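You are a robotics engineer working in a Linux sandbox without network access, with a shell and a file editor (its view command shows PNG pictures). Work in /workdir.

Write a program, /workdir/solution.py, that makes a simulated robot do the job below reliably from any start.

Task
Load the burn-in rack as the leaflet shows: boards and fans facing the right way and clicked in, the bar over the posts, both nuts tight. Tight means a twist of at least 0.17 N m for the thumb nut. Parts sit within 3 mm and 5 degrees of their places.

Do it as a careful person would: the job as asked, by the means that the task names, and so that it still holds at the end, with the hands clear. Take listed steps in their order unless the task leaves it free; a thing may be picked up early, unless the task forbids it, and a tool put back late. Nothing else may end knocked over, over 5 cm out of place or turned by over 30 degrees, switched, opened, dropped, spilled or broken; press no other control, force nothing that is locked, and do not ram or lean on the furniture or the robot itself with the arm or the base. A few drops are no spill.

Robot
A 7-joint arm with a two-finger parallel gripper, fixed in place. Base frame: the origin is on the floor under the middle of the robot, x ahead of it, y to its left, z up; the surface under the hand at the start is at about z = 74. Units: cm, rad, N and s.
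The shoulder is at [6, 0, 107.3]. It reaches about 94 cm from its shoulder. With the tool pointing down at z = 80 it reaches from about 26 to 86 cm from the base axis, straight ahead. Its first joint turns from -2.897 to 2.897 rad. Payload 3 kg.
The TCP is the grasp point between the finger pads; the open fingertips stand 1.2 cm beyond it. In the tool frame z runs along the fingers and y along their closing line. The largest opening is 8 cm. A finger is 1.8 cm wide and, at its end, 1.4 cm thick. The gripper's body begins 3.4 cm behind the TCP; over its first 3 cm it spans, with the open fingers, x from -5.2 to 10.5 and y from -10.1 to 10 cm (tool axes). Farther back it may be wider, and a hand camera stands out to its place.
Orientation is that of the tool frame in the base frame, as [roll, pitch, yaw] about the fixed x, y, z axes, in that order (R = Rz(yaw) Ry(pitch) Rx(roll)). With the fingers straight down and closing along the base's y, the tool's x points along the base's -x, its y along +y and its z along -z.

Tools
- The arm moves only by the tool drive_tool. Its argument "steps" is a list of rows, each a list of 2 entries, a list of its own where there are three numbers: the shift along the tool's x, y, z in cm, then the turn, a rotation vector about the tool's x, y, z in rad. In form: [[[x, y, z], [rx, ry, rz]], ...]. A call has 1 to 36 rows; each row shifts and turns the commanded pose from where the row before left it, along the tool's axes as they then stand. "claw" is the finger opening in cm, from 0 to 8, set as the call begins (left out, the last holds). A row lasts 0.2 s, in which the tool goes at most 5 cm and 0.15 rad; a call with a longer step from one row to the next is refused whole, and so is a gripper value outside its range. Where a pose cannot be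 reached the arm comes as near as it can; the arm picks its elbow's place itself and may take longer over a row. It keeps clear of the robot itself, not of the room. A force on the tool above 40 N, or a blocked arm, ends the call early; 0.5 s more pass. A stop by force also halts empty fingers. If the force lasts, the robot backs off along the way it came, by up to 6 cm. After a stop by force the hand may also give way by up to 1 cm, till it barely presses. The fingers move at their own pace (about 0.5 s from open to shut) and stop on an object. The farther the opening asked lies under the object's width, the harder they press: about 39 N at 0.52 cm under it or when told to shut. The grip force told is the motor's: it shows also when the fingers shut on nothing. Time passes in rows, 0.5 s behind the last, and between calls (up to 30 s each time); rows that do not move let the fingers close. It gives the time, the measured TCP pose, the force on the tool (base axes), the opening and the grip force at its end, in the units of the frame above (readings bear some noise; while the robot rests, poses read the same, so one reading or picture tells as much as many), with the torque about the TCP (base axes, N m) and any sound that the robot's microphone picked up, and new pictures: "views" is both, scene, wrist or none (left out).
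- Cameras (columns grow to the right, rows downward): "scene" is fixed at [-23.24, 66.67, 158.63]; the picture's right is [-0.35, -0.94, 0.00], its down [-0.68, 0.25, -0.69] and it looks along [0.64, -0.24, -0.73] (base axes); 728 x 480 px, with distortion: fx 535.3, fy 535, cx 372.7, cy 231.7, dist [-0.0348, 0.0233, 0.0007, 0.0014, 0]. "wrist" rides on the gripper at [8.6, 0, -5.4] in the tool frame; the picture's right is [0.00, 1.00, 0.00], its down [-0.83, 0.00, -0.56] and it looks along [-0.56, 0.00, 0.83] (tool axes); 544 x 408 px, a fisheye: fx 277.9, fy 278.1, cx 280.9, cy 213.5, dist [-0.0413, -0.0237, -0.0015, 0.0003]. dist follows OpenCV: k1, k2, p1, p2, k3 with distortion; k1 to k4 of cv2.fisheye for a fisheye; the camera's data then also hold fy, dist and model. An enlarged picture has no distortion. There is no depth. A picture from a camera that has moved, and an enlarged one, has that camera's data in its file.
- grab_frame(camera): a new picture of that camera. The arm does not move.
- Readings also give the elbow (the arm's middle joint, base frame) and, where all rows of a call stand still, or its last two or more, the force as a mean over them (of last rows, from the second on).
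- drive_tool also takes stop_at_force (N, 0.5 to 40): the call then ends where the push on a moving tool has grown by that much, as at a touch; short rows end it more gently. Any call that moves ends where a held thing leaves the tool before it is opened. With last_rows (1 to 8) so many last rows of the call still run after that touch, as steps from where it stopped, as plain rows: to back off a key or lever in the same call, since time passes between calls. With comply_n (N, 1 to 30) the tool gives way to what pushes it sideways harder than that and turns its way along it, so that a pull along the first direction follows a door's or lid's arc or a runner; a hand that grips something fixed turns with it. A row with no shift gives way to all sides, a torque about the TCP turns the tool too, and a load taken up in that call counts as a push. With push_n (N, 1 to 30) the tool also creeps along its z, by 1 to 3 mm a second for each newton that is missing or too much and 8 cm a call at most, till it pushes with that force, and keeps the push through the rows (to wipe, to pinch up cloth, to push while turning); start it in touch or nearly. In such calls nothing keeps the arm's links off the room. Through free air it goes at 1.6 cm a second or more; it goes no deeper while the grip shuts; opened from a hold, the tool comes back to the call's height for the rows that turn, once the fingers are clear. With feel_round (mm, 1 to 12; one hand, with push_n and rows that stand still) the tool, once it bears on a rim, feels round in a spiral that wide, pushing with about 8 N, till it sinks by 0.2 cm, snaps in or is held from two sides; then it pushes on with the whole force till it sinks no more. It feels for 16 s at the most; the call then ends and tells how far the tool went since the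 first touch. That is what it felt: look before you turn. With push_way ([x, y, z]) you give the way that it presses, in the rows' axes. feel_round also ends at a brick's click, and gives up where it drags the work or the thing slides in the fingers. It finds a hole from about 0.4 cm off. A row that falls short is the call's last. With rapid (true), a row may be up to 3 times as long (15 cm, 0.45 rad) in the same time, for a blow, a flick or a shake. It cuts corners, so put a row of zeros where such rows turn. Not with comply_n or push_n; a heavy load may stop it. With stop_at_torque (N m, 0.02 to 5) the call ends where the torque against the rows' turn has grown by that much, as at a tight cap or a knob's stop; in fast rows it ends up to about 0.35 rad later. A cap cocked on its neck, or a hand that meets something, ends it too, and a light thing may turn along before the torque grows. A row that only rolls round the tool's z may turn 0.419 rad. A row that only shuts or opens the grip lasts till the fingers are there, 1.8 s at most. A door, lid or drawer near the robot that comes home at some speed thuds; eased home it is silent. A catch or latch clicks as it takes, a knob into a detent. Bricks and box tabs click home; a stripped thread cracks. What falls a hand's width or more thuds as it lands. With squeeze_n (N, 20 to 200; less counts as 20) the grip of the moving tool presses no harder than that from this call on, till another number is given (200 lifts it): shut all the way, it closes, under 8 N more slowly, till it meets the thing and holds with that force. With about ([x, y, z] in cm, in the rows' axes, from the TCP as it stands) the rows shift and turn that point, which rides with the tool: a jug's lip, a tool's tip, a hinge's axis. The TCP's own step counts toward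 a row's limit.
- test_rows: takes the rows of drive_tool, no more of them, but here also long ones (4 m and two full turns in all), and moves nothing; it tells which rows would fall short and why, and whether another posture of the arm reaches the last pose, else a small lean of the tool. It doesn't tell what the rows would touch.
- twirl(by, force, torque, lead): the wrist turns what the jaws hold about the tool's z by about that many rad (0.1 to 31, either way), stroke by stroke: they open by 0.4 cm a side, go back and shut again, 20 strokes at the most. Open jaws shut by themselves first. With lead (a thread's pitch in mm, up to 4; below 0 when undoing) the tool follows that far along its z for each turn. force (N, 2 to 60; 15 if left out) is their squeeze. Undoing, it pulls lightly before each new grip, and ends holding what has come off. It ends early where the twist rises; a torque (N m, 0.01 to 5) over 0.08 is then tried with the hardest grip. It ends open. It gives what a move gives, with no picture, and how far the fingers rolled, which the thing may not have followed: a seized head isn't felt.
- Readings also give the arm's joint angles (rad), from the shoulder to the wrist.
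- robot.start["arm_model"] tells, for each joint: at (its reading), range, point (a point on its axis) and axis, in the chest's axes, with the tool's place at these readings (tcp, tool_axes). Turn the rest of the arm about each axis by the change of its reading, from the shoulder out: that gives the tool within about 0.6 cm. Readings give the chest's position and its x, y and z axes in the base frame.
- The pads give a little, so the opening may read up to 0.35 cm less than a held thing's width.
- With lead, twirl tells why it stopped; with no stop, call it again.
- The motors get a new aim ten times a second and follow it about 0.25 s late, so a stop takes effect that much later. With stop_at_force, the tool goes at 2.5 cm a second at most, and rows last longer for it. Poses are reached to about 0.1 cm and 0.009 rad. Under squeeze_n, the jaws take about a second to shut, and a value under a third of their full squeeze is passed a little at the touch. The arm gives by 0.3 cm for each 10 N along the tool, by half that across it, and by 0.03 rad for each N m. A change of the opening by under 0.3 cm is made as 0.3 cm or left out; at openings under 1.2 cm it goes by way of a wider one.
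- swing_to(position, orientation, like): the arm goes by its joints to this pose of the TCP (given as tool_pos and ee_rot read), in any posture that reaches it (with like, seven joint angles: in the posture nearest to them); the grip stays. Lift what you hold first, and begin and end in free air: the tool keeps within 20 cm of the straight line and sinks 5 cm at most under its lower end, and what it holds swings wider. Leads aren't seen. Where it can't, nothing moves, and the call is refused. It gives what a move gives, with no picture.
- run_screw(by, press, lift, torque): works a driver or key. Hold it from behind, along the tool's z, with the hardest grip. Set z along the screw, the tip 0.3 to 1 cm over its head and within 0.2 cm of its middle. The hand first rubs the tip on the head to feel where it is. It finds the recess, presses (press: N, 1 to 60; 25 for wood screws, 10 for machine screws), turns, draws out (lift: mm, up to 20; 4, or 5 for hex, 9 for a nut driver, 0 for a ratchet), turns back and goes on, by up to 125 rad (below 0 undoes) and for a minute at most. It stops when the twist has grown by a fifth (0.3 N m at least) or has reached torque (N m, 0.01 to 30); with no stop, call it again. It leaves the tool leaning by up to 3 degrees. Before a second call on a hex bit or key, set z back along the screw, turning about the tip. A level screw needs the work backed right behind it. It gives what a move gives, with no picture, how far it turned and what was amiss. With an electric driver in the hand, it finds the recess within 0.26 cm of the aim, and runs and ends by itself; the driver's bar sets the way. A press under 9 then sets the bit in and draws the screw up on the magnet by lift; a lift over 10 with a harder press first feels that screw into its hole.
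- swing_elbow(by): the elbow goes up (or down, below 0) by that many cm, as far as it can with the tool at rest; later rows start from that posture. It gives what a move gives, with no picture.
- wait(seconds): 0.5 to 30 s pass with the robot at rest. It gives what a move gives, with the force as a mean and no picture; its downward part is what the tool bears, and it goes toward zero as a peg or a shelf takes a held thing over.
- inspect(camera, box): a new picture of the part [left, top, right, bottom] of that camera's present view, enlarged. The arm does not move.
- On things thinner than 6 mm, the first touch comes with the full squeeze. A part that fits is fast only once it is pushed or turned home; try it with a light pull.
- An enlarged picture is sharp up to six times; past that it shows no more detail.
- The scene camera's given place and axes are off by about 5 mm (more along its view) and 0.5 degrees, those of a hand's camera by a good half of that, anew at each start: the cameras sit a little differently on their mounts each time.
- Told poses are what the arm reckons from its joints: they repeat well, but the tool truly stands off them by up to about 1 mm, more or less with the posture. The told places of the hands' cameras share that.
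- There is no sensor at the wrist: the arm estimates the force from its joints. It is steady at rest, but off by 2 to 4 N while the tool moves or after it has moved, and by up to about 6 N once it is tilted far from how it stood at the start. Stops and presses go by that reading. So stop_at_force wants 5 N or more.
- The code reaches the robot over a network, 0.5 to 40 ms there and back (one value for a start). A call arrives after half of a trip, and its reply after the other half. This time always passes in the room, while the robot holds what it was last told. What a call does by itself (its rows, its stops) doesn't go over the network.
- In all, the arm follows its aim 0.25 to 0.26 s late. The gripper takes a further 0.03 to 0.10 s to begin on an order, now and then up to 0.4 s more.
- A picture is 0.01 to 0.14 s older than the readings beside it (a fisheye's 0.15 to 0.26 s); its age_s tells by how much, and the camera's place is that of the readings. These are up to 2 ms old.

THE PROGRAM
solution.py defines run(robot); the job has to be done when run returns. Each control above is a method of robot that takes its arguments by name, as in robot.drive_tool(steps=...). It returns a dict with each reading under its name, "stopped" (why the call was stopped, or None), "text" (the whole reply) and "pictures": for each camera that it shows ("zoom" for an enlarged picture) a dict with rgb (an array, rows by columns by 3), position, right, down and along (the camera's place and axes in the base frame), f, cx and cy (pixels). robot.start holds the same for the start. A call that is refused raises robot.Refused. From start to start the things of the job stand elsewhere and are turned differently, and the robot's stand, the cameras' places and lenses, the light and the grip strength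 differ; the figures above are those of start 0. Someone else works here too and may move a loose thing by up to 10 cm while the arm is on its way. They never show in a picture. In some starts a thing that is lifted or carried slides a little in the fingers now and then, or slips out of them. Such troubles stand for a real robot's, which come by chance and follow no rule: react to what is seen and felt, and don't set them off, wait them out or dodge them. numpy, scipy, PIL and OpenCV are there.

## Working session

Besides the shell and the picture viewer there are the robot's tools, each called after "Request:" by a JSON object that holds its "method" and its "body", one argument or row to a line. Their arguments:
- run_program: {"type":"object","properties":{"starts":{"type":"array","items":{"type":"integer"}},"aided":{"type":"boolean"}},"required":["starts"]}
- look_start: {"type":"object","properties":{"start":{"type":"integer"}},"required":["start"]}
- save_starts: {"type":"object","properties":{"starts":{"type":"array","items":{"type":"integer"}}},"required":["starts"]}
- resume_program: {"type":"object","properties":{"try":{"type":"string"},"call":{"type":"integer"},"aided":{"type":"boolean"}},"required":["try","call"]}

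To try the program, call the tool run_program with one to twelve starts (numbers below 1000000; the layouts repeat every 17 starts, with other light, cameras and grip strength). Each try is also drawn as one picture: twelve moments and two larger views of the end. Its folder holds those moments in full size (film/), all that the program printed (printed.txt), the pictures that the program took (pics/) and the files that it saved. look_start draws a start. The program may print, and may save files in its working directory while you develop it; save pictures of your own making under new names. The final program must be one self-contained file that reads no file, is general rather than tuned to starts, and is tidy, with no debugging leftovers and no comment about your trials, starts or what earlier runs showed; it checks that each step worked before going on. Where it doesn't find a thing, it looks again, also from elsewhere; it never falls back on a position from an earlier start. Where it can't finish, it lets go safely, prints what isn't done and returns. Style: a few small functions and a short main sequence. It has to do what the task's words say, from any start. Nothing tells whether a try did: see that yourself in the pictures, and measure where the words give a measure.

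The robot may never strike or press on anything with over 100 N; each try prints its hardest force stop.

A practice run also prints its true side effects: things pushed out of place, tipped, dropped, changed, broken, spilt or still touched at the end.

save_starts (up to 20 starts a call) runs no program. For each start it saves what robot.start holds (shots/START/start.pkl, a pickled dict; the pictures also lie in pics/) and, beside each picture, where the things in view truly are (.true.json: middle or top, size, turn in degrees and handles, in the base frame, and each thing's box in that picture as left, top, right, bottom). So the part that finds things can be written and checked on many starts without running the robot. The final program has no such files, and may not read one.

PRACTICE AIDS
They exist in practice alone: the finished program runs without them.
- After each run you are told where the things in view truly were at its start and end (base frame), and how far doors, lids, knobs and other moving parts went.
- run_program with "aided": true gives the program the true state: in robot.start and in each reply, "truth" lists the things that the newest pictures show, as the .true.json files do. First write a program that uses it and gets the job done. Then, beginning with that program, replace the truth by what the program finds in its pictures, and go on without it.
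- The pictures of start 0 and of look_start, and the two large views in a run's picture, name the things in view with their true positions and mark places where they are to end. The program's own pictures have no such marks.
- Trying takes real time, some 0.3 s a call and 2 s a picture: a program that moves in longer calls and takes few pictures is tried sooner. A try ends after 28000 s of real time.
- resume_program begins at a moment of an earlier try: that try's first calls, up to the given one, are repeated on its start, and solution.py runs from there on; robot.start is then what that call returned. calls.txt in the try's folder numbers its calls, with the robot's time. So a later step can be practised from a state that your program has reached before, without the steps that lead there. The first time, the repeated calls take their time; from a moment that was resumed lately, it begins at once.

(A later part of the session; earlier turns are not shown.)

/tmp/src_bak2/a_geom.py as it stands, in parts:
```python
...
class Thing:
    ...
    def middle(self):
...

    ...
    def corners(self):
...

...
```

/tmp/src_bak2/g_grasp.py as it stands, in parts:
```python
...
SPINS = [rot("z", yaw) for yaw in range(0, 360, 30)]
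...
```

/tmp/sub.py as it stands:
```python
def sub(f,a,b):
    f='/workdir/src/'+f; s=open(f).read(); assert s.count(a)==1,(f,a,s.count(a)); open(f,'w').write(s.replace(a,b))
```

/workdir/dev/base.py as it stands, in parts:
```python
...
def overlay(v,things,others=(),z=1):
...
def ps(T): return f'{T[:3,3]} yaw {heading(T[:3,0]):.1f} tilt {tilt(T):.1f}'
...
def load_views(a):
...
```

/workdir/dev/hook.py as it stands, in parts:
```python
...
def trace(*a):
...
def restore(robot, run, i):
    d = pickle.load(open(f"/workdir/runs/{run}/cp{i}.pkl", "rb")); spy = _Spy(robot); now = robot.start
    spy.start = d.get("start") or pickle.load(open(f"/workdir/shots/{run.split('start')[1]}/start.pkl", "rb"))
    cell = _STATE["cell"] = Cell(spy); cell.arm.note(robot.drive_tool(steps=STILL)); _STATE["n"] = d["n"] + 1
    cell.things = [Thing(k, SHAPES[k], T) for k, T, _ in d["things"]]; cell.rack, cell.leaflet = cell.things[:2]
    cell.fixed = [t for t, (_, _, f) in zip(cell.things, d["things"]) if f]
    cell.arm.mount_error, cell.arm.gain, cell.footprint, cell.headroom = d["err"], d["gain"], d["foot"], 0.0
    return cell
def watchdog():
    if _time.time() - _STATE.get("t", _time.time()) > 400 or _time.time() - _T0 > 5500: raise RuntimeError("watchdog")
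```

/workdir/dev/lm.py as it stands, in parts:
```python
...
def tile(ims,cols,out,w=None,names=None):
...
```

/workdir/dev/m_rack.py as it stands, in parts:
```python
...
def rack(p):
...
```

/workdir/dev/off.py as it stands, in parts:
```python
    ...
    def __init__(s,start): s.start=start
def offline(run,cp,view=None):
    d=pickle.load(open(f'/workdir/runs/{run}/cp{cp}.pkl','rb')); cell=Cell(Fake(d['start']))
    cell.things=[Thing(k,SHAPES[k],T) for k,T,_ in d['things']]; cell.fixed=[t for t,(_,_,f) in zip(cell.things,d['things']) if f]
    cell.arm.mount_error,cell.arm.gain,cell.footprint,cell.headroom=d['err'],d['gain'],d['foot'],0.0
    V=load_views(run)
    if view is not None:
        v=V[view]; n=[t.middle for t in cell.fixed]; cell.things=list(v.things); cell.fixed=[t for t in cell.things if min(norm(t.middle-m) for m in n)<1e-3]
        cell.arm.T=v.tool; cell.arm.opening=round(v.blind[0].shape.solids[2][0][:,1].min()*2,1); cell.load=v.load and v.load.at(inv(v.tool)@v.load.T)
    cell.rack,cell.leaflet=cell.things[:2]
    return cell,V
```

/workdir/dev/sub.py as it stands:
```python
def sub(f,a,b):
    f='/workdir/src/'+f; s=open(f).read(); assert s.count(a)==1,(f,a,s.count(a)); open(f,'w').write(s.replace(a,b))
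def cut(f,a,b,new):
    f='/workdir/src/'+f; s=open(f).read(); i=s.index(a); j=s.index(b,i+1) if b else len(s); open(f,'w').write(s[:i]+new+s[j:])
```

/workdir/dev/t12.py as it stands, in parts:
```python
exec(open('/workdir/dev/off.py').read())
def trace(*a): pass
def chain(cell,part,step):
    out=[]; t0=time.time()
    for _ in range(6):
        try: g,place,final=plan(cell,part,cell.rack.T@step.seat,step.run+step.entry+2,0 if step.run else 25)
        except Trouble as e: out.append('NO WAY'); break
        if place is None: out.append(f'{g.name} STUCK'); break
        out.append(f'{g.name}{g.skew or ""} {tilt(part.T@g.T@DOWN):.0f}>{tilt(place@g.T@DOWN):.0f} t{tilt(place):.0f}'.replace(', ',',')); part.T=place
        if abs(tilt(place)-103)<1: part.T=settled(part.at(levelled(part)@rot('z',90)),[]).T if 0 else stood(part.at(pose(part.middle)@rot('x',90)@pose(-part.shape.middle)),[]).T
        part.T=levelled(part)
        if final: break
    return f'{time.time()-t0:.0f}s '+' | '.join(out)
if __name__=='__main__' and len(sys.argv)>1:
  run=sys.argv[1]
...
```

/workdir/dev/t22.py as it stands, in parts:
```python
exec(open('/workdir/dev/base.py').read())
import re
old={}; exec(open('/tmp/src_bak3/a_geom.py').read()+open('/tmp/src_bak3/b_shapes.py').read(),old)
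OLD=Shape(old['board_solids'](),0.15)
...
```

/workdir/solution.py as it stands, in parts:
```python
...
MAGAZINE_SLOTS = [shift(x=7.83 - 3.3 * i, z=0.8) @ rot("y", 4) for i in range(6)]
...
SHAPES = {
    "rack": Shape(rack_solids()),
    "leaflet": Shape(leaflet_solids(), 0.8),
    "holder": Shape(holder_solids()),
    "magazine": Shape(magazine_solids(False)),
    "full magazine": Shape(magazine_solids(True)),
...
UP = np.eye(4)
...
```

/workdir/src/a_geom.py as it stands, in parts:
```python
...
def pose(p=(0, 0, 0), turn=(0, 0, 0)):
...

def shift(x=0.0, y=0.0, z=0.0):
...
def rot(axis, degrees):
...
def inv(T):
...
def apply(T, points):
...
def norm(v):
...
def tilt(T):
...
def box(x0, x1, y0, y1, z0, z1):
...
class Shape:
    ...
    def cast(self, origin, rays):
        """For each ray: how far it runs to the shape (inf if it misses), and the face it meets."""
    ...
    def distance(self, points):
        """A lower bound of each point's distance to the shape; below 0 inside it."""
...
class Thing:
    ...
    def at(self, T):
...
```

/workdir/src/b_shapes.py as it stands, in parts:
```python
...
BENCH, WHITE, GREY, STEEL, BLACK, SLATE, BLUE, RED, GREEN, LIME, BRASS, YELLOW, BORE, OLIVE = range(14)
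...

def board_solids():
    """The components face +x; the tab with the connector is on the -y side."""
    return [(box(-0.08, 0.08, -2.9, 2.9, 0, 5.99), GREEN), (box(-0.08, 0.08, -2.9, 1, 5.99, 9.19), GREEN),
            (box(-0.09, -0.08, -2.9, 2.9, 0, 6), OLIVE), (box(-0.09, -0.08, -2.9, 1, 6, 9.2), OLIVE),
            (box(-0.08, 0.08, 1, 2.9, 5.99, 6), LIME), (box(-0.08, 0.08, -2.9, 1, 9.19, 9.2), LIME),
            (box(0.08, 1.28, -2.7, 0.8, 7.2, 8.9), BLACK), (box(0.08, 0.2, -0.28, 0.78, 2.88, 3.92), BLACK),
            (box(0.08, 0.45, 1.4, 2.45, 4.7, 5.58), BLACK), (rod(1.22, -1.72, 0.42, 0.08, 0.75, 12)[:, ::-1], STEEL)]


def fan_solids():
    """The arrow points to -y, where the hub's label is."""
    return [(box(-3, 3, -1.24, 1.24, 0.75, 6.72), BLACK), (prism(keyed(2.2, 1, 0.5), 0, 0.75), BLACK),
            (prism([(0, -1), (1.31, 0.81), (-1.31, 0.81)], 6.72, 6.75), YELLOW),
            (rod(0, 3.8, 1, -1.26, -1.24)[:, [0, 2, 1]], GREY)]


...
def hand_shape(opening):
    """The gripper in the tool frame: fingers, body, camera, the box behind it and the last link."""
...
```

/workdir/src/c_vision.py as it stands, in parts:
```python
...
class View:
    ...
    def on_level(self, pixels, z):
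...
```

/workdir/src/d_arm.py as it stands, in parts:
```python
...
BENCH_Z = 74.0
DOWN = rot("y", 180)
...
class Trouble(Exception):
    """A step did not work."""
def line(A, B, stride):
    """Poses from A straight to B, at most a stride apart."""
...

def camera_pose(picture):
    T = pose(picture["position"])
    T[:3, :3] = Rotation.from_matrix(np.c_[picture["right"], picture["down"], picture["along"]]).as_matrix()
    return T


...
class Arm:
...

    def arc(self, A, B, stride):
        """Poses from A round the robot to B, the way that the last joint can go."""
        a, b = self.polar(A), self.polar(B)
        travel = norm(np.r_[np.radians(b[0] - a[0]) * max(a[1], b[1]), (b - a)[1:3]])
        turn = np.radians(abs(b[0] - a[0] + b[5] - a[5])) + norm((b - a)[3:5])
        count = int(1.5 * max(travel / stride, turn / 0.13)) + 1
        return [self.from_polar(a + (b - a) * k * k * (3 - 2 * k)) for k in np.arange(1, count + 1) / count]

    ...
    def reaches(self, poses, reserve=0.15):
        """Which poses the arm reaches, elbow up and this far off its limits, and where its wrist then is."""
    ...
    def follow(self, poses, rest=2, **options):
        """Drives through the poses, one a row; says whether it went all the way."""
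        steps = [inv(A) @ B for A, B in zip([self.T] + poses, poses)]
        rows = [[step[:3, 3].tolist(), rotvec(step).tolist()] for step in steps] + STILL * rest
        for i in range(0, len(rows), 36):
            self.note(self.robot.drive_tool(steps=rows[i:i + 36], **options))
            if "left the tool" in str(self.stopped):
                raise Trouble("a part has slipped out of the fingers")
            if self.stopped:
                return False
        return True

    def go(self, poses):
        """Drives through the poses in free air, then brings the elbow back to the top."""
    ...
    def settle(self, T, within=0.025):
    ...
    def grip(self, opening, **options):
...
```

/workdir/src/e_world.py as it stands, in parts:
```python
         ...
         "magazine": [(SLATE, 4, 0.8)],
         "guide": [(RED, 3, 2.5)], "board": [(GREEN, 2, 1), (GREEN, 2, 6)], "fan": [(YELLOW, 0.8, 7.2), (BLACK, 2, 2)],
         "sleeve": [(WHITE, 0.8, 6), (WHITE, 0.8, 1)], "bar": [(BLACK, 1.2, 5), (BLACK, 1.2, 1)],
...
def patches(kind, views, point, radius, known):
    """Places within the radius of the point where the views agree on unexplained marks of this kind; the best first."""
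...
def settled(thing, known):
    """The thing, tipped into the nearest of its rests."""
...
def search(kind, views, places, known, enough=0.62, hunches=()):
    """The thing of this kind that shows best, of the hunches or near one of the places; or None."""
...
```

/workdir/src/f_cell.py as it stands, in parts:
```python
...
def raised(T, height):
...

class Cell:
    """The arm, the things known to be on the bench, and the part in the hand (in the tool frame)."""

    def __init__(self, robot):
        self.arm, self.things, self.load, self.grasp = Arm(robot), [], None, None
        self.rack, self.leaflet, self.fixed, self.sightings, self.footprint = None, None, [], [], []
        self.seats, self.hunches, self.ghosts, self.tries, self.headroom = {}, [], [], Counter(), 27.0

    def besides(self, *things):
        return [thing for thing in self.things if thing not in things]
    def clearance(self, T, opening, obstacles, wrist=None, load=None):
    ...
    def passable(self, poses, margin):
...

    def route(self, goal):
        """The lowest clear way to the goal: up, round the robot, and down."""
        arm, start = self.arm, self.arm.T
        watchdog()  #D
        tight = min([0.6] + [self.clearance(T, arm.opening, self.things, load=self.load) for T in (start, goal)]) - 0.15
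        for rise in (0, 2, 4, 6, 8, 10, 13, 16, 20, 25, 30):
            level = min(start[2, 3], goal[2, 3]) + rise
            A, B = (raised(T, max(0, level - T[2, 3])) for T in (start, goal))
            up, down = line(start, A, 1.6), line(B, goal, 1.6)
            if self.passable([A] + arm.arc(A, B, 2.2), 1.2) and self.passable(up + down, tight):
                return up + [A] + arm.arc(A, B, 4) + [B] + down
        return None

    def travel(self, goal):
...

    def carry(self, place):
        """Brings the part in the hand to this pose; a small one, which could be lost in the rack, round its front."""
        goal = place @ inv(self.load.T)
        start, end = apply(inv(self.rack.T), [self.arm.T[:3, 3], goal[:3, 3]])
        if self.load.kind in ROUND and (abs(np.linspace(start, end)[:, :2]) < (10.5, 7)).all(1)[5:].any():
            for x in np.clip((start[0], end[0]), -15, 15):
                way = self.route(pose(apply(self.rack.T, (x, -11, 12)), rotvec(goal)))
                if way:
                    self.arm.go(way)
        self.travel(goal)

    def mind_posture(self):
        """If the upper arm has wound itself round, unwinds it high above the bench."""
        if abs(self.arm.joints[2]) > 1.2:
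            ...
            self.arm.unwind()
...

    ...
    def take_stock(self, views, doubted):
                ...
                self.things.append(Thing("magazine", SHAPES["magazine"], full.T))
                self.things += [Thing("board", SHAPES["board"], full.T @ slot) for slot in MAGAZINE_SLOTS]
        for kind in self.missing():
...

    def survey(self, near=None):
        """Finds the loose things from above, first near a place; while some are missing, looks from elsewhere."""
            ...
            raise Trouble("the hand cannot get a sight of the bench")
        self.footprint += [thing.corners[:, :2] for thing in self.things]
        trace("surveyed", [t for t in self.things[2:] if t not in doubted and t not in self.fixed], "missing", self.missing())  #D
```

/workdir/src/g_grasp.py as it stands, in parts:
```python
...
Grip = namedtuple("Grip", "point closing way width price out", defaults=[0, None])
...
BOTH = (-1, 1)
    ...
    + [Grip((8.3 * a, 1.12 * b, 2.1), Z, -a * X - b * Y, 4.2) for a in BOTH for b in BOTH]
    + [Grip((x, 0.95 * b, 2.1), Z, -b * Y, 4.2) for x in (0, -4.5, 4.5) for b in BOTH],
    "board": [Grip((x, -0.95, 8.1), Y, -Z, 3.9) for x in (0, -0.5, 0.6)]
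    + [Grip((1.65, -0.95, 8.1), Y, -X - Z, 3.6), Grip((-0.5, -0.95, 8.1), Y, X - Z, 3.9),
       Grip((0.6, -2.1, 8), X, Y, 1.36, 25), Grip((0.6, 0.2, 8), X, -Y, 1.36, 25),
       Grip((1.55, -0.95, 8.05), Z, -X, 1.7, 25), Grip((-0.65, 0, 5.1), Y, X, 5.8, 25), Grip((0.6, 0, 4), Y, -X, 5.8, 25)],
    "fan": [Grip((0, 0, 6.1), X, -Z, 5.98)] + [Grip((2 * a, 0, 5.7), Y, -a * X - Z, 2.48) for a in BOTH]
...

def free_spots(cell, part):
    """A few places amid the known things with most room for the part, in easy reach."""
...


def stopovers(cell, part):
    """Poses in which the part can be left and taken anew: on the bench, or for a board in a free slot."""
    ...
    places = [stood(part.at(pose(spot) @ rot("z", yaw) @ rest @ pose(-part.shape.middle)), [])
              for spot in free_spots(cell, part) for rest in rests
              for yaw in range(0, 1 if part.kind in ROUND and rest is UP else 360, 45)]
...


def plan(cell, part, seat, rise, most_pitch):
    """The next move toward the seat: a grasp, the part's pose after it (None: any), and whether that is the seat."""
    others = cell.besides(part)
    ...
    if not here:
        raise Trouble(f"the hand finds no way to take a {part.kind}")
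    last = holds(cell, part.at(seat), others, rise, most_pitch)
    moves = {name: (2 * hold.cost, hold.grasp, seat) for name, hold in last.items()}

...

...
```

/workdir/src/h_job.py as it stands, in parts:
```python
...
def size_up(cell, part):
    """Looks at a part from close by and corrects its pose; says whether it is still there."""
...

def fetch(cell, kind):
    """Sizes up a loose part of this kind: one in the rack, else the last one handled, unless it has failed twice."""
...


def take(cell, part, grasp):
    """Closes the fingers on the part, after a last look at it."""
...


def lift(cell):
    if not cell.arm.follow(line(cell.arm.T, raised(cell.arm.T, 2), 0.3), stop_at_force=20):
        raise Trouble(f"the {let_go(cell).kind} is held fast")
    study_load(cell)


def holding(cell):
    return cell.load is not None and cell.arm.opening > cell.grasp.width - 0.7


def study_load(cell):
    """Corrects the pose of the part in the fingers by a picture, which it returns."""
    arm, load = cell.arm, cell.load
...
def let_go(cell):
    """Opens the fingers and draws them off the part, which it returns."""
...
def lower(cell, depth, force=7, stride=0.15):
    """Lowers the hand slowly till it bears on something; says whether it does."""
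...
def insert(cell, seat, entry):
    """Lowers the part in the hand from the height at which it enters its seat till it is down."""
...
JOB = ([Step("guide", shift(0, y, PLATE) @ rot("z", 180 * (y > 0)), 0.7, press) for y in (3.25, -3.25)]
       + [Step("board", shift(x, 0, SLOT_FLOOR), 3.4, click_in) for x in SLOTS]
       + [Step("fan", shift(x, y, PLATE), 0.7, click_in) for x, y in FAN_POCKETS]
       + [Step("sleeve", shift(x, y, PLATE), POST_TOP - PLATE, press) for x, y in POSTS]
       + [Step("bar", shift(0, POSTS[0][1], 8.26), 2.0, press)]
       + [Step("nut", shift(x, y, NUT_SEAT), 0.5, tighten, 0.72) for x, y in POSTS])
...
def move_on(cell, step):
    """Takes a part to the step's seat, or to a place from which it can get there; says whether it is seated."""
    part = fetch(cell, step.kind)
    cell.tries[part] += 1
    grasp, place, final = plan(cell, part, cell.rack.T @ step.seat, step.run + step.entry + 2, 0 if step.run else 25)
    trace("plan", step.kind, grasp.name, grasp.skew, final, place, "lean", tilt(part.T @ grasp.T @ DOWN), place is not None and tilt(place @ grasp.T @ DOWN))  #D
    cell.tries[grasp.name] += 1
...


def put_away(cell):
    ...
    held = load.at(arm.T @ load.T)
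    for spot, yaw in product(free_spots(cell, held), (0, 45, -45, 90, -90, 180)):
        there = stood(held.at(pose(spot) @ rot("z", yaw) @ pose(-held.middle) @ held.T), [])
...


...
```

View /workdir/v/a.png

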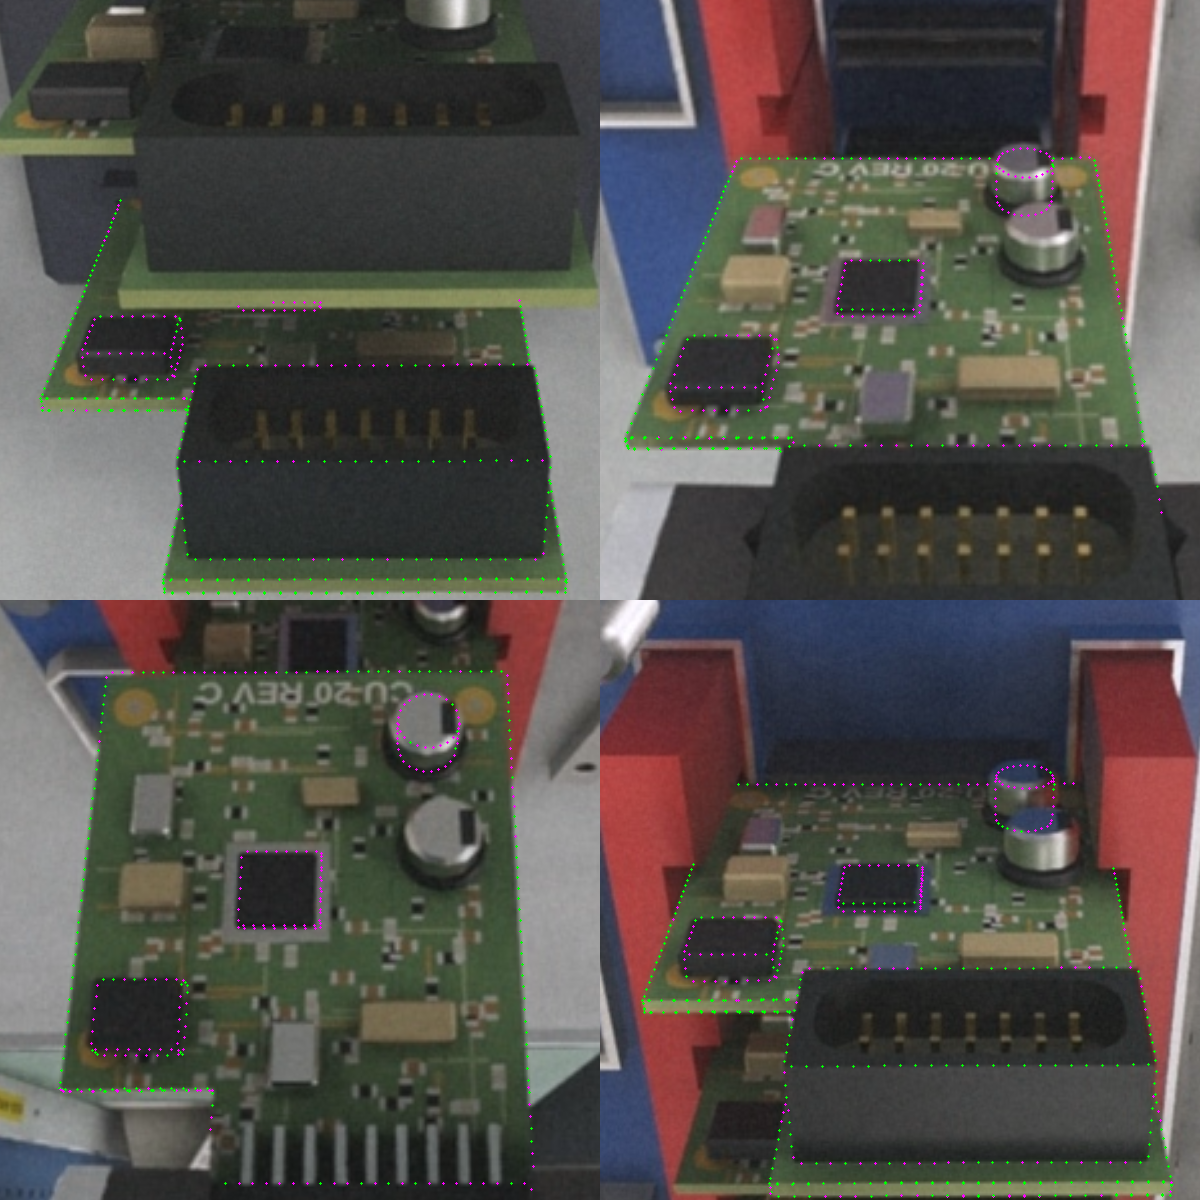

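```bash
cd /workdir && cat > /tmp/e.py <<'E'
import sys; sys.path.insert(0,'/workdir/dev')
from sub import *
cut('b_shapes.py','def board_solids','def fan_solids','''def board_solids():
    """The components face +x; the tab with the connector is on the -y side. Of the capacitors there is one tip."""
    return [(box(-0.08, 0.08, -2.9, 2.9, 0, 5.99), GREEN), (box(-0.08, 0.08, -2.9, 1, 5.99, 9.19), GREEN),
            (box(-0.083, -0.08, -2.9, 2.9, 0, 6), OLIVE), (box(-0.083, -0.08, -2.9, 1, 6, 9.2), OLIVE),
            (box(-0.08, 0.08, 1, 2.9, 5.99, 6), LIME), (box(-0.08, 0.08, -2.9, 1, 9.19, 9.2), LIME),
            (box(0.08, 1.28, -2.7, 0.8, 7.2, 8.9), BLACK), (box(0.76, 0.77, -1.41, -1.4, 0.9, 0.91), STEEL)]


''')
sub('e_world.py','"board": [(GREEN, 2, 1), (GREEN, 2, 6)]','"board": [(OLIVE, 2, 1), (GREEN, 2, 1), (GREEN, 2, 6)]')
E
python /tmp/e.py; python dev/t22.py 029_start13 2>&1 | awk 'NR<=8 || (NR>40 && NR<56)'; cat > dev/t24.py <<'E'
exec(open('/workdir/dev/base.py').read())
# t24 run kind v1,v2,..  : search among these views for the one unexplained thing
def case(run,kind,idx):
    V=load_views(run); views=[V[i] for i in idx]; known=views[0].things; mid=views[0].on_level(views[0].size/2,75)
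    c=[t for t in known if t.kind==kind and norm((t.middle-mid)[:2])<3.5]
    known=[t for t in known if t not in c[-1:]]
    t0=time.time(); P=patches(kind,views,mid,15,known); t=search(kind,views,P,known)
    print(run,idx,t and ps(t.T),f'{time.time()-t0:.0f}s')
    return overlay(views[0],[t] if t else [],known)
if __name__=='__main__':
    ims=[case(*a.split(':')[:2],[int(x) for x in a.split(':')[2].split(',')]) for a in sys.argv[1:]]
    tile(ims,4,'v/a.png',w=400)
E
python dev/t24.py 030_start22:board:165,166,167 030_start22:board:162,163,164 030_start22:board:95,96,97 030_start22:board:44,45,46 030_start23:board:67,68,69 030_start23:board:140,141,142 030_start33:board:88,89,90
```

```text
34 size_up 0.94>0.94 like 0.82>0.82 [-0.  0. -0.] 0.0
35 hover 0.95>0.96 like 0.85>0.85 [-0.01  0.   -0.  ] 0.0
36 load 0.77>0.82 like 0.76>0.76 [ 0. -0. -0.] 0.0
37 load 0.81>0.83 like 0.72>0.74 [-0. -0. -0.] 0.0
39 load 0.81>0.83 like 0.74>0.76 [-0. -0. -0.] 0.0
41 load 0.80>0.83 like 0.64>0.68 [-0. -0. -0.] 0.0
42 sits bo 0.73>0.78 like 0.69>0.70 [-0.01  0.01 -0.  ] 0.1
44 size_up 0.97>0.97 like 0.59>0.67 [ 0.01 -0.    0.01] 0.1
93 load 0.84>0.83 like 0.37>0.37 [ 0.   -0.01 -0.  ] 0.1
100 size_up 0.73>0.76 like 0.57>0.57 [ 0.01 -0.01  0.  ] 0.0
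101 hover 0.78>0.73 like 0.52>0.52 [ 0.01 -0.01  0.01] 0.1
102 load 0.85>0.86 like 0.35>0.35 [ 0.   -0.01 -0.  ] 0.1
103 load 0.90>0.91 like 0.69>0.69 [ 0.01 -0.01 -0.  ] 0.2
105 load 0.88>0.90 like 0.73>0.73 [ 0.   -0.01 -0.  ] 0.2
107 load 0.77>0.80 like 0.41>0.41 [ 0.01 -0.01 -0.  ] 0.1
109 size_up 0.79>0.84 like 0.62>0.63 [-0.01  0.03 -0.01] 0.1
110 hover 0.90>0.92 like 0.48>0.48 [-0.  0. -0.] 0.0
111 load 0.71>0.77 like 0.46>0.54 [ 0. -0. -0.] 0.0
112 load 0.78>0.79 like 0.52>0.57 [ 0. -0.  0.] 0.1
114 load 0.80>0.76 like 0.44>0.51 [-0. -0.  0.] 0.0
116 load 0.73>0.72 like 0.28>0.34 [-0. -0. -0.] 0.0
117 sits bo 0.78>0.83 like 0.44>0.46 [-0. -0.  0.] 0.0
213 sits bo 0.48>0.43 like 0.55>0.56 [ 0.  0. -0.] 0.0
search board ['0.55@57,33/87', '0.55@57,33/87', '0.55@57,33/87', '0.54@57,33/87', '0.53@57,33/87', '0.52@57,33/87']
030_start22 [165, 166, 167] [54.69 28.87 74.8 ] yaw -44.9 tilt 87.1 35s
search board ['0.54@57,33/88', '0.54@57,33/88', '0.54@57,33/88', '0.54@57,33/88', '0.54@57,33/88', '0.54@57,33/88']
030_start22 [162, 163, 164] [54.69 28.82 74.88] yaw -40.6 tilt 87.9 29s
search board ['0.96@22,51/93', '0.46@24,53/93']
030_start22 [95, 96, 97] [25.05 54.31 75.71] yaw 69.8 tilt 92.5 2s
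search board ['0.03@56,41/113', '-0.03@29,36/96', '-0.17@57,45/111', '-0.17@56,44/155', '-0.18@58,46/124']
030_start22 [44, 45, 46] None 21s
search board ['0.07@36,22/107', '0.07@36,22/107', '0.06@35,19/85', '0.06@35,19/85', '0.00@30,23/0']
030_start23 [67, 68, 69] None 22s
search board ['0.40@20,58/90', '0.40@20,58/90', '0.39@20,58/90', '0.31@19,58/56', '0.31@19,58/56']
030_start23 [140, 141, 142] None 33s
search board ['0.45@26,44/89', '0.44@26,44/90', '0.42@26,44/95', '0.28@25,41/86', '0.24@25,41/77']
030_start33 [88, 89, 90] [24.11 39.69 74.  ] yaw -142.0 tilt 89.4 35s
```

View /workdir/v/a.png

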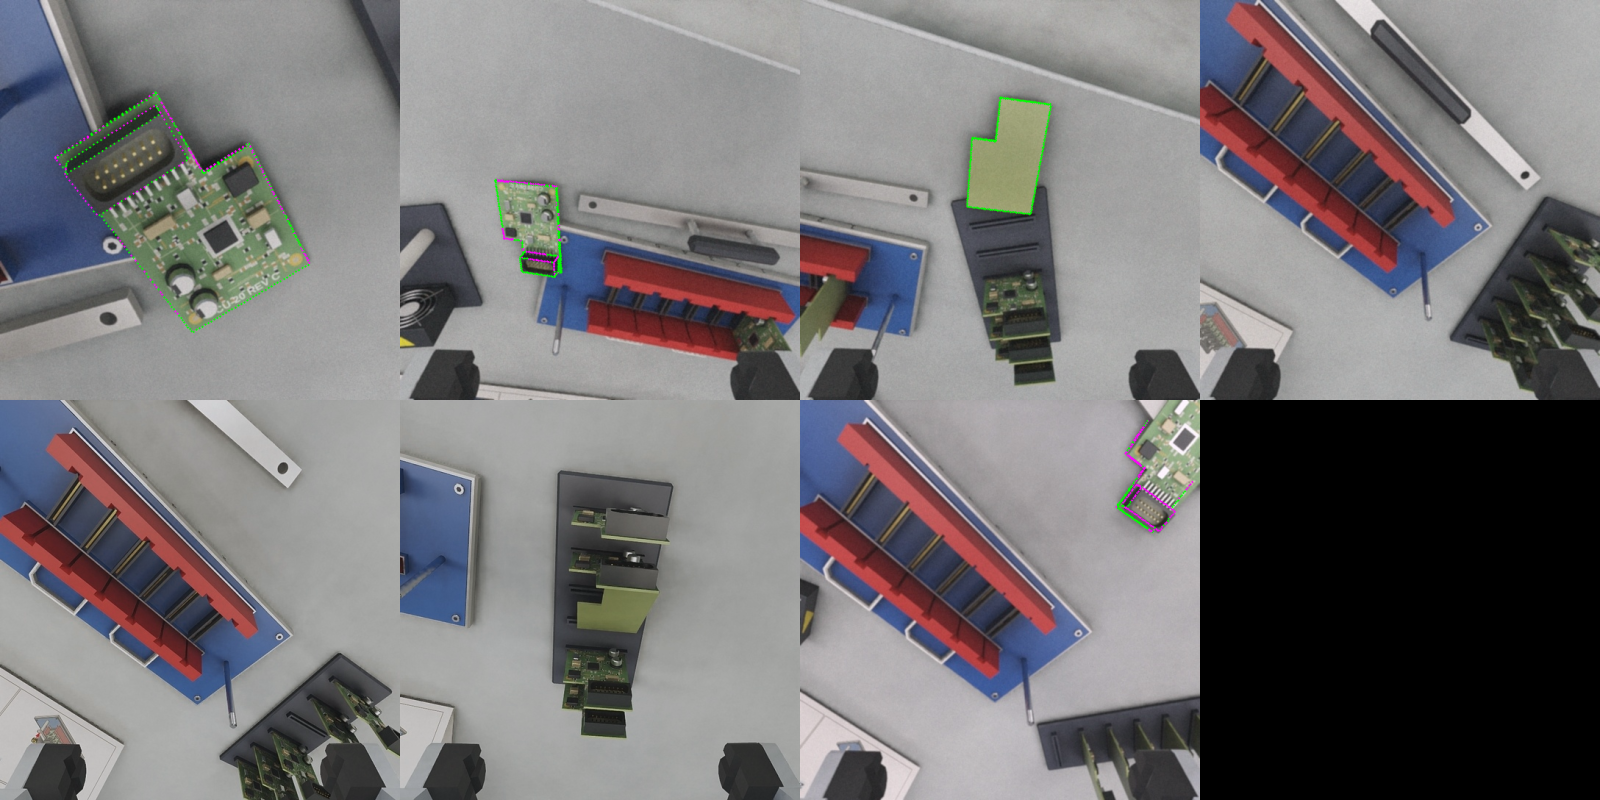

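```bash
cd /workdir && cat > /tmp/e.py <<'E'
import sys; sys.path.insert(0,'/workdir/dev')
from sub import *
# arm
sub('d_arm.py','''    def arc(self, A, B, stride):
        """Poses from A round the robot to B, the way that the last joint can go."""''','''    def arc(self, A, B, stride, least=1):
        """Poses from A round the robot to B, the way that the last joint can go."""''')
sub('d_arm.py','count = int(1.5 * max(travel / stride, turn / 0.13)) + 1','count = int(1.5 * max(travel / stride, turn / 0.1)) + least')
sub('d_arm.py','''        steps = [inv(A) @ B for A, B in zip([self.T] + poses, poses)]
''','''        poses = along([self.T] + poses, 4.5)
        steps = [inv(A) @ B for A, B in zip([self.T] + poses, poses)]
''')
sub('d_arm.py','''def camera_pose(''','''def along(poses, stride):
    return [T for A, B in zip(poses, poses[1:]) for T in line(A, B, stride)]


def camera_pose(''')
# cell
sub('f_cell.py','''class Cell:
''','''class Relief:
    """The heights of the bench and the things on it, on a grid."""
    STEP, COUNT = 0.3, 600

    def __init__(self, things, middle):
        self.corner = middle[:2] - self.STEP * self.COUNT / 2
        grid = np.mgrid[:self.COUNT, :self.COUNT, :1].reshape(3, -1).T * self.STEP + (*self.corner, BENCH_Z)
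        self.heights = np.float32(grid[:, 2])
        for thing in things:
            near = ((grid > thing.low) & (grid < thing.high))[:, :2].all(1)
            eye, points = raised(thing.T, 1000)[:3, 3], apply(thing.T, thing.shape.points)
            rays = grid[near] - eye
            depth, _ = thing.shape.cast(apply(inv(thing.T), eye), rays @ thing.T[:3, :3])
            self.heights[near] = np.maximum(self.heights[near], eye[2] + depth * rays[:, 2])
            np.maximum.at(self.heights, self.index(points), points[:, 2])

    def index(self, points):
        cells = np.int32((points[..., :2] - self.corner) / self.STEP + 0.5).clip(0, self.COUNT - 1)
        return cells[..., 0] * self.COUNT + cells[..., 1]

    def widened(self, margin):
        disc = cv2.getStructuringElement(cv2.MORPH_ELLIPSE, (2 * round(margin / self.STEP) + 1,) * 2)
        return cv2.dilate(self.heights.reshape(self.COUNT, -1), disc).ravel()


def underside(bodies):
    """The lowest point of the bodies' edges over each square cm."""
    points = np.vstack([apply(body.T, body.shape.points) for body in bodies])
    points = points[np.argsort(points[:, 2])]
    return points[np.unique(np.floor(points[:, :2]) @ (1, 1000), return_index=True)[1]]


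class Cell:
''')
cut('f_cell.py','    def carry(self, place):','    def mind_posture','''    def overhang(self, points):
        """How far each point lies outside the part of the bench that the large things span; below 0 inside."""
        return (points[..., :2] @ self.footprint[:, :2].T + self.footprint[:, 2]).max(-1)

    def low_way(self, goal):
        """A way for the part in the hand on which it would not fall far, nor off the bench."""
        arm, relief, rng = self.arm, Relief(self.things, self.rack.middle), np.random.default_rng(0)
        poses = np.array([arm.T] + arm.arc(arm.T, goal, 2.5, 30))
        hand, maps = hand_shape(round(arm.opening, 1)), [relief.widened(margin) for margin in (0.6, 1.8)]
        bodies = [[self.load.at(T @ self.load.T), Thing("hand", hand, T)] for T in poses]
        bottoms, lows = [underside(pair) for pair in bodies], np.array([load.low[2] for load, _ in bodies])
        waves = np.sin(np.linspace(0, np.pi, len(poses))[:, None] * np.arange(1, 6)) / np.arange(1, 6) ** 1.3
        radii = np.r_[norm((poses[:, :3, 3] - arm.shoulder)[:, :2]), 40, 70]
        bends = np.zeros((1, 5, 3))
        for width in (12, 6, 3, 1.5, 0.7):
            bends = np.vstack([bends, rng.choice(bends, 400) + rng.normal(size=(400, 5, 3)) * (width, width, 0)])
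            shifts = waves @ bends
            for k, points in enumerate(bottoms):
                index = relief.index(points + shifts[:, k, None])
                far = norm((poses[k] - poses[[0, -1]])[:, :2, 3] + shifts[:, k, None, :2]).min(1) > 4
                tight, wide = ((heights[index] - points[:, 2]).max(1) for heights in maps)
                shifts[:, k, 2] = np.maximum(np.where(far, wide, tight) + 1.3, BENCH_Z + 2 - lows[k])
            tops = cv2.erode(cv2.dilate(poses[:, 2, 3] + shifts[..., 2], np.ones((1, 7))), np.ones((1, 5)))
            shifts[..., 2] = tops - poses[:, 2, 3]
            shifts = np.pad(shifts, ((0, 0), (1, 1), (0, 0)))
            ways = np.pad(poses[:, :3, 3], ((1, 1), (0, 0)), "edge") + shifts
            radius = norm((ways - arm.shoulder)[..., :2])
            harm = (2 + np.pad(lows, 1, "edge") + shifts[..., 2] - BENCH_Z + (self.overhang(ways) + 7).clip(0)
                    + 3 * abs(radius - radius.clip(radii.min(), radii.max())))
            order = np.argsort((norm(np.diff(ways, axis=1)) * (harm[:, 1:] + harm[:, :-1])).sum(1))
            bends = bends[order[:12]]
        return along([arm.T] + [pose(step) @ T for step, T in zip(shifts[order[0], 1:], poses)] + [goal], 1.8)

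    def carry(self, place):
        """Brings the part in the hand to this pose."""
        goal = place @ inv(self.load.T)
        way = self.low_way(goal)
        if self.passable(way, self.leeway(goal)):
            self.arm.go(way)
        else:
            trace("no low way")  #D
            self.travel(goal)

''')
sub('f_cell.py','''    def route(self, goal):
        """The lowest clear way to the goal: up, round the robot, and down."""
        arm, start = self.arm, self.arm.T
        watchdog()  #D
        tight = min([0.6] + [self.clearance(T, arm.opening, self.things, load=self.load) for T in (start, goal)]) - 0.15
''','''    def leeway(self, goal):
        """The clearance that can be kept where the hand sets out and arrives."""
        ends = [self.clearance(T, self.arm.opening, self.things, load=self.load) for T in (self.arm.T, goal)]
        return min(0.6, *ends) - 0.15

    def route(self, goal):
        """The lowest clear way to the goal: up, round the robot, and down."""
        arm, start, tight = self.arm, self.arm.T, self.leeway(goal)
        watchdog()  #D
''')
sub('f_cell.py','self.fixed, self.sightings, self.footprint = None, None, [], [], []','self.footprint, self.fixed, self.sightings = None, None, None, [], []')
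sub('f_cell.py','''        self.footprint += [thing.corners[:, :2] for thing in self.things]
''','''        if self.footprint is None:
            large = [thing.corners[:, :2] for thing in self.things if thing.shape.radius > 8]
            self.footprint = ConvexHull(np.vstack(large)).equations
''')
sub('f_cell.py','full.T @ slot) for slot in MAGAZINE_SLOTS]','full.T @ slot) for slot in MAGAZINE_SLOTS[::-1]]')
# grasps
sub('g_grasp.py','''    + [Grip((x, 0.95 * b, 2.1), Z, -b * Y, 4.2) for x in (0, -4.5, 4.5) for b in BOTH],''','''    + [Grip((x, 0.95 * b, 2.1), Z, -b * Y, 4.2) for x in (0, -4.5, 4.5) for b in BOTH]
    + [Grip((8.6 * a, 0, 1), Y, Z, 1.18, 25) for a in BOTH],''')
sub('g_grasp.py','''Grip((-0.65, 0, 5.1), Y, X, 5.8, 25), Grip((0.6, 0, 4), Y, -X, 5.8, 25)],''','''Grip((0.6, 0, 4), Y, -X, 5.8, 25),
       Grip((-0.7, 0, 5.1), Y, X, 5.8, 25), Grip((-0.8, 0, 2), Y, X, 5.8, 25), Grip((-0.8, 2.15, 3), Z, X, 6, 25)],''')
cut('g_grasp.py','def free_spots','def stopovers','''def free_spots(cell, part, count, apart):
    """Places amid the known things with most room for the part, in easy reach; the best first."""
    spots = np.mgrid[-20:100:2, -80:100:2, 0:1].reshape(3, -1).T + (0, 0, BENCH_Z + 0.5)
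    spots = spots[cell.overhang(spots) < -1]
    room = np.min([other.shape.distance(apply(inv(other.T), spots + (0, 0, z)))
                   for other in cell.besides(part) for z in (0, 2)], 0)
    merit = np.minimum(room, 9) - np.maximum(abs(norm((spots - cell.arm.shoulder)[:, :2]) - 55) - 8, 0) / 2
    merit -= norm(spots - part.middle) / 20 + (cell.overhang(spots) + 5).clip(0) / 2
    for _ in range(count):
        spot = spots[merit.argmax()]
        merit[norm(spots - spot) < apart] = -99
        yield spot


''')
sub('g_grasp.py','for spot in free_spots(cell, part) for rest','for spot in free_spots(cell, part, 3, 8) for rest')
sub('g_grasp.py','''    """The next move toward the seat: a grasp, the part's pose after it (None: any), and whether that is the seat."""''','''    """The next move toward the seat: a grasp (None: none fits), the pose after it (None: any), and if that is the seat."""''')
sub('g_grasp.py','''        raise Trouble(f"the hand finds no way to take a {part.kind}")
''','''        return None, None, False
''')
open('/workdir/src/g_grasp.py','a').write('''

def touches(cell, part):
    """Poses of the shut hand with its tips on the part; first those that press low and near its middle."""
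    points, normals, _ = part.shape.skin
    points, found = apply(part.T, points[normals @ part.T[2, :3] > 0.8]), []
    for point in points[np.argsort(norm(points - part.middle) + 2 * points[:, 2])]:
        if len(found) < 8 and all(norm(point - other) > 0.3 * part.shape.radius for other in found):
            found.append(point)
    poses = [pose(point) @ spin @ DOWN @ rot("y", pitch) @ shift(z=-1.2 - abs(pitch) / 60)
             for pitch in (0, 20, -20, 35) for point in found for spin in SPINS]
    return [T for T in poses if all(cell.clearance(raised(T, height), 0, cell.besides(part)) > 0.3 and
                                    cell.clearance(raised(T, height + 0.8), 0, [part]) > 0 for height in (0, 2))]


def plan_drag(cell, part):
    """A pose of the hand that presses on the part, and the shift that draws it to a place with more room."""
    others, poses = cell.besides(part), touches(cell, part)
    least = [min(0.5, part.gap(other)) - 0.2 for other in others]
    for spot in free_spots(cell, part, 400, 2.5):
        way = (spot - part.middle) * (1, 1, 0)
        moves = [pose(k * way) for k in np.linspace(0, 1, int(norm(way)) + 2)]
        if poses and 2 < norm(way) < 26 and all(part.at(move @ part.T).gap(other) > gap
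                                                for move in moves for other, gap in zip(others, least)):
            within, wrists = cell.arm.reaches([move @ T for T in poses for move in (UP, moves[-1])])
            for T, wrist, reached in zip(poses, wrists[::2], within.reshape(-1, 2).all(1)):
                if reached and all(cell.clearance(move @ T, 0, others, apply(move, wrist)) > 0.3 for move in moves[::-2]):
                    return T, moves[-1]
    raise Trouble(f"the hand finds no way to take a {part.kind}")
''')
# job
cut('h_job.py','def fetch(','def take(','''def fetch(cell, kind, seat):
    """Sizes up a loose part of this kind: one in the seat's way, else the last one handled, unless it has failed twice."""
    near, due = None, Thing(kind, SHAPES[kind], seat)
    for _ in range(4):
        loose = [thing for thing in cell.besides(*cell.fixed) if thing.kind == kind]
        loose.sort(key=lambda thing: (min(thing.gap(due), thing.gap(due.at(raised(seat, 4)))) < 1, -(cell.tries[thing] // 2)))
        if loose and cell.tries[loose[-1]] < 4 and size_up(cell, loose[-1]):
            return loose[-1]
        if loose:
            cell.things.remove(loose[-1])
            cell.ghosts.append(loose[-1])
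            near = loose[-1].middle
        cell.survey(near)
    cell.ghosts = []
    raise Trouble(f"a {kind} was not found")


def drag(cell, part):
    """Draws a part that the fingers cannot get round into the open, with their tips pressed on it."""
    arm, (touch, move) = cell.arm, plan_drag(cell, part)
    trace("drag", touch, move[:3, 3])  #D
    arm.grip(0)
    cell.travel(raised(touch, 2.5))
    arm.settle(raised(touch, 1.2), 0.05)
    if lower(cell, 2.4, 5, 0.1):
        arm.follow(line(arm.T, move @ arm.T, 0.3), push_n=6, push_way=(-arm.T[2, :3]).tolist())
        part.T = pose((arm.T - touch)[:3, 3] * (1, 1, 0)) @ part.T
    arm.follow(line(arm.T, raised(arm.T, 4), 0.6))
    cell.things.remove(part)
    cell.hunches = [settled(part, cell.things)]
    arm.grip(8)
    cell.survey(part.middle)


''')
cut('h_job.py','def lift(cell):','def holding','''def lift(cell):
    """Draws the part up; a board that leans in a slot is first set upright, lest it jam there."""
    arm, held = cell.arm, cell.arm.T @ cell.load.T
    if cell.load.kind == "board" and tilt(held) < 7:
        foot = pose(held[:3, 3])
        arm.follow(line(arm.T, foot @ pose(turn=np.cross(held[:3, 2], Z)) @ inv(foot) @ arm.T, 0.2))
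    if not arm.follow(line(arm.T, raised(arm.T, 2), 0.3), stop_at_force=20):
        raise Trouble(f"the {let_go(cell).kind} is held fast")
    study_load(cell)


''')
sub('h_job.py','''    part = fetch(cell, step.kind)
    cell.tries[part] += 1
    grasp, place, final = plan(cell, part, cell.rack.T @ step.seat, step.run + step.entry + 2, 0 if step.run else 25)
''','''    seat = cell.rack.T @ step.seat
    part = fetch(cell, step.kind, seat)
    cell.tries[part] += 1
    grasp, place, final = plan(cell, part, seat, step.run + step.entry + 2, 0 if step.run else 25)
    if grasp is None:
        drag(cell, part)
        return False
''')
sub('h_job.py','product(free_spots(cell, held), (0,','product(free_spots(cell, held, 3, 8), (0,')
E
python /tmp/e.py
python - <<'E'
s=open('/workdir/dev/off.py').read()
s=s.replace("d['gain'],d['foot'],0.0","d['gain'],foot(run),0.0")
s=s.replace("def offline(","""def foot(run):
    d=pickle.load(open(f'/workdir/runs/{run}/cp0.pkl','rb')) if glob.glob(f'/workdir/runs/{run}/cp0.pkl') else None
    return ConvexHull(np.vstack([Thing(k,SHAPES[k],T).corners[:,:2] for k,T,_ in d['things'] if SHAPES[k].radius>8])).equations
def offline(""")
open('/workdir/dev/off.py','w').write(s)
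s=open('/workdir/dev/hook.py').read()
s=s.replace('''d["gain"], d["foot"], 0.0
''','''d["gain"], d["foot"], 0.0
    if isinstance(cell.footprint, list): cell.footprint = ConvexHull(np.vstack([Thing(k, SHAPES[k], T).corners[:, :2] for k, T, _ in pickle.load(open(f"/workdir/runs/{run}/cp0.pkl", "rb"))["things"] if SHAPES[k].radius > 8])).equations
''').replace("> 400 or","> 1500 or").replace("> 5500","> 6500")
open('/workdir/dev/hook.py','w').write(s)
E
cat > dev/t25.py <<'E'
exec(open('/workdir/dev/off.py').read())
# low ways: t25 run step...
def draw(cell,paths,name):
    R=Relief(cell.things,cell.rack.middle); im=cv2.cvtColor(np.uint8(255-np.clip((R.heights.reshape(600,600)-74)*18+(R.heights.reshape(600,600)>74.1)*30,0,220)),cv2.COLOR_GRAY2RGB)
    g=np.mgrid[:600,:600].reshape(2,-1).T*.3+R.corner; im[(abs(cell.overhang(g))<.2).reshape(600,600)]=(0,160,255)
    im=cv2.resize(im,None,fx=2,fy=2,interpolation=cv2.INTER_NEAREST)
    for P in paths:
        for p in P: 
            q=(p[:2]-R.corner)/.15; h=np.clip((p[2]-74)/13,0,1); cv2.circle(im,(int(q[1]),int(q[0])),3,(int(255*h),int(200*(1-h)),0),-1)
    return im[300:900,300:900][::-1,::-1].copy()
if __name__=='__main__':
    ims=[];names=[]
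    for a in sys.argv[1:]:
        run,i=a.split(':'); i=int(i); cell,V=offline(run,i); step=JOB[i]
        part=[t for t in cell.besides(*cell.fixed) if t.kind==step.kind][-1]
        grasp,place,final=plan(cell,part,cell.rack.T@step.seat,step.run+step.entry+2,0 if step.run else 25)
        cell.things.remove(part); cell.arm.T=raised(part.T@grasp.T,2); cell.arm.opening=grasp.width; cell.load=part.at(inv(grasp.T))
        goal=raised(place,step.run+step.entry+2 if final else 2.5)@grasp.T; t0=time.time(); way=cell.low_way(goal); t1=time.time(); ok=cell.passable(way,cell.leeway(goal))
        L=[cell.load.at(T@cell.load.T) for T in way]; P=[(*l.middle[:2],l.low[2]) for l in L]
        print(a,step.kind,final,ok,len(way),f'{t1-t0:.1f}s',' '.join(f'{p[2]-74:.0f}' for p in P[::3]))
        ims.append(draw(cell,[np.array(P)],a)); names.append(a)
    tile(ims,4,'v/a.png',w=400,names=names)
E
python dev/t25.py 029_start2:{0,1,2,7,8,10,11,12,13,14} 029_start6:{3,13}
```

```text
029_start2:0 guide True True 75 2.0s 2 2 3 3 3 3 2 2 3 3 3 3 3 3 4 4 5 5 5 4 4 4 4 4 4
029_start2:1 guide True True 62 1.8s 2 2 2 2 4 6 6 9 9 11 12 12 12 8 5 4 4 4 4 4 4
029_start2:2 board True True 54 1.4s 3 3 3 3 2 2 2 2 3 3 5 7 7 7 7 7 7 7
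029_start2:7 board True True 58 1.0s 3 3 3 3 3 3 3 3 3 3 3 3 3 3 3 7 7 7 7 8
029_start2:8 fan True True 58 1.3s 4 3 2 2 2 2 2 2 2 2 3 3 3 3 3 3 3 3 3 4
029_start2:10 sleeve True True 71 1.2s 3 3 2 2 2 2 2 2 2 2 3 4 6 7 7 7 7 6 4 4 4 5 8 12
029_start2:11 sleeve True False 62 1.1s 3 3 3 3 2 2 2 2 2 2 3 3 3 4 6 10 12 12 12 12 12
029_start2:12 bar True True 86 2.0s 2 2 5 5 5 7 10 13 13 13 13 13 13 13 13 13 13 13 13 13 13 13 13 13 13 13 13 13 13
029_start2:13 nut True True 64 1.3s 3 3 3 3 3 3 3 3 2 2 2 2 2 4 6 8 10 11 12 13 12 12
029_start2:14 nut True True 53 1.1s 3 3 3 3 3 3 3 3 3 3 4 5 7 9 11 12 12 12
029_start6:3 board True True 56 1.2s 3 3 3 3 3 3 2 2 2 2 3 3 3 3 3 5 7 7 7
029_start6:13 nut True True 64 1.4s 3 3 3 3 3 2 2 2 2 2 3 4 4 4 4 6 8 9 9 10 11 12
```

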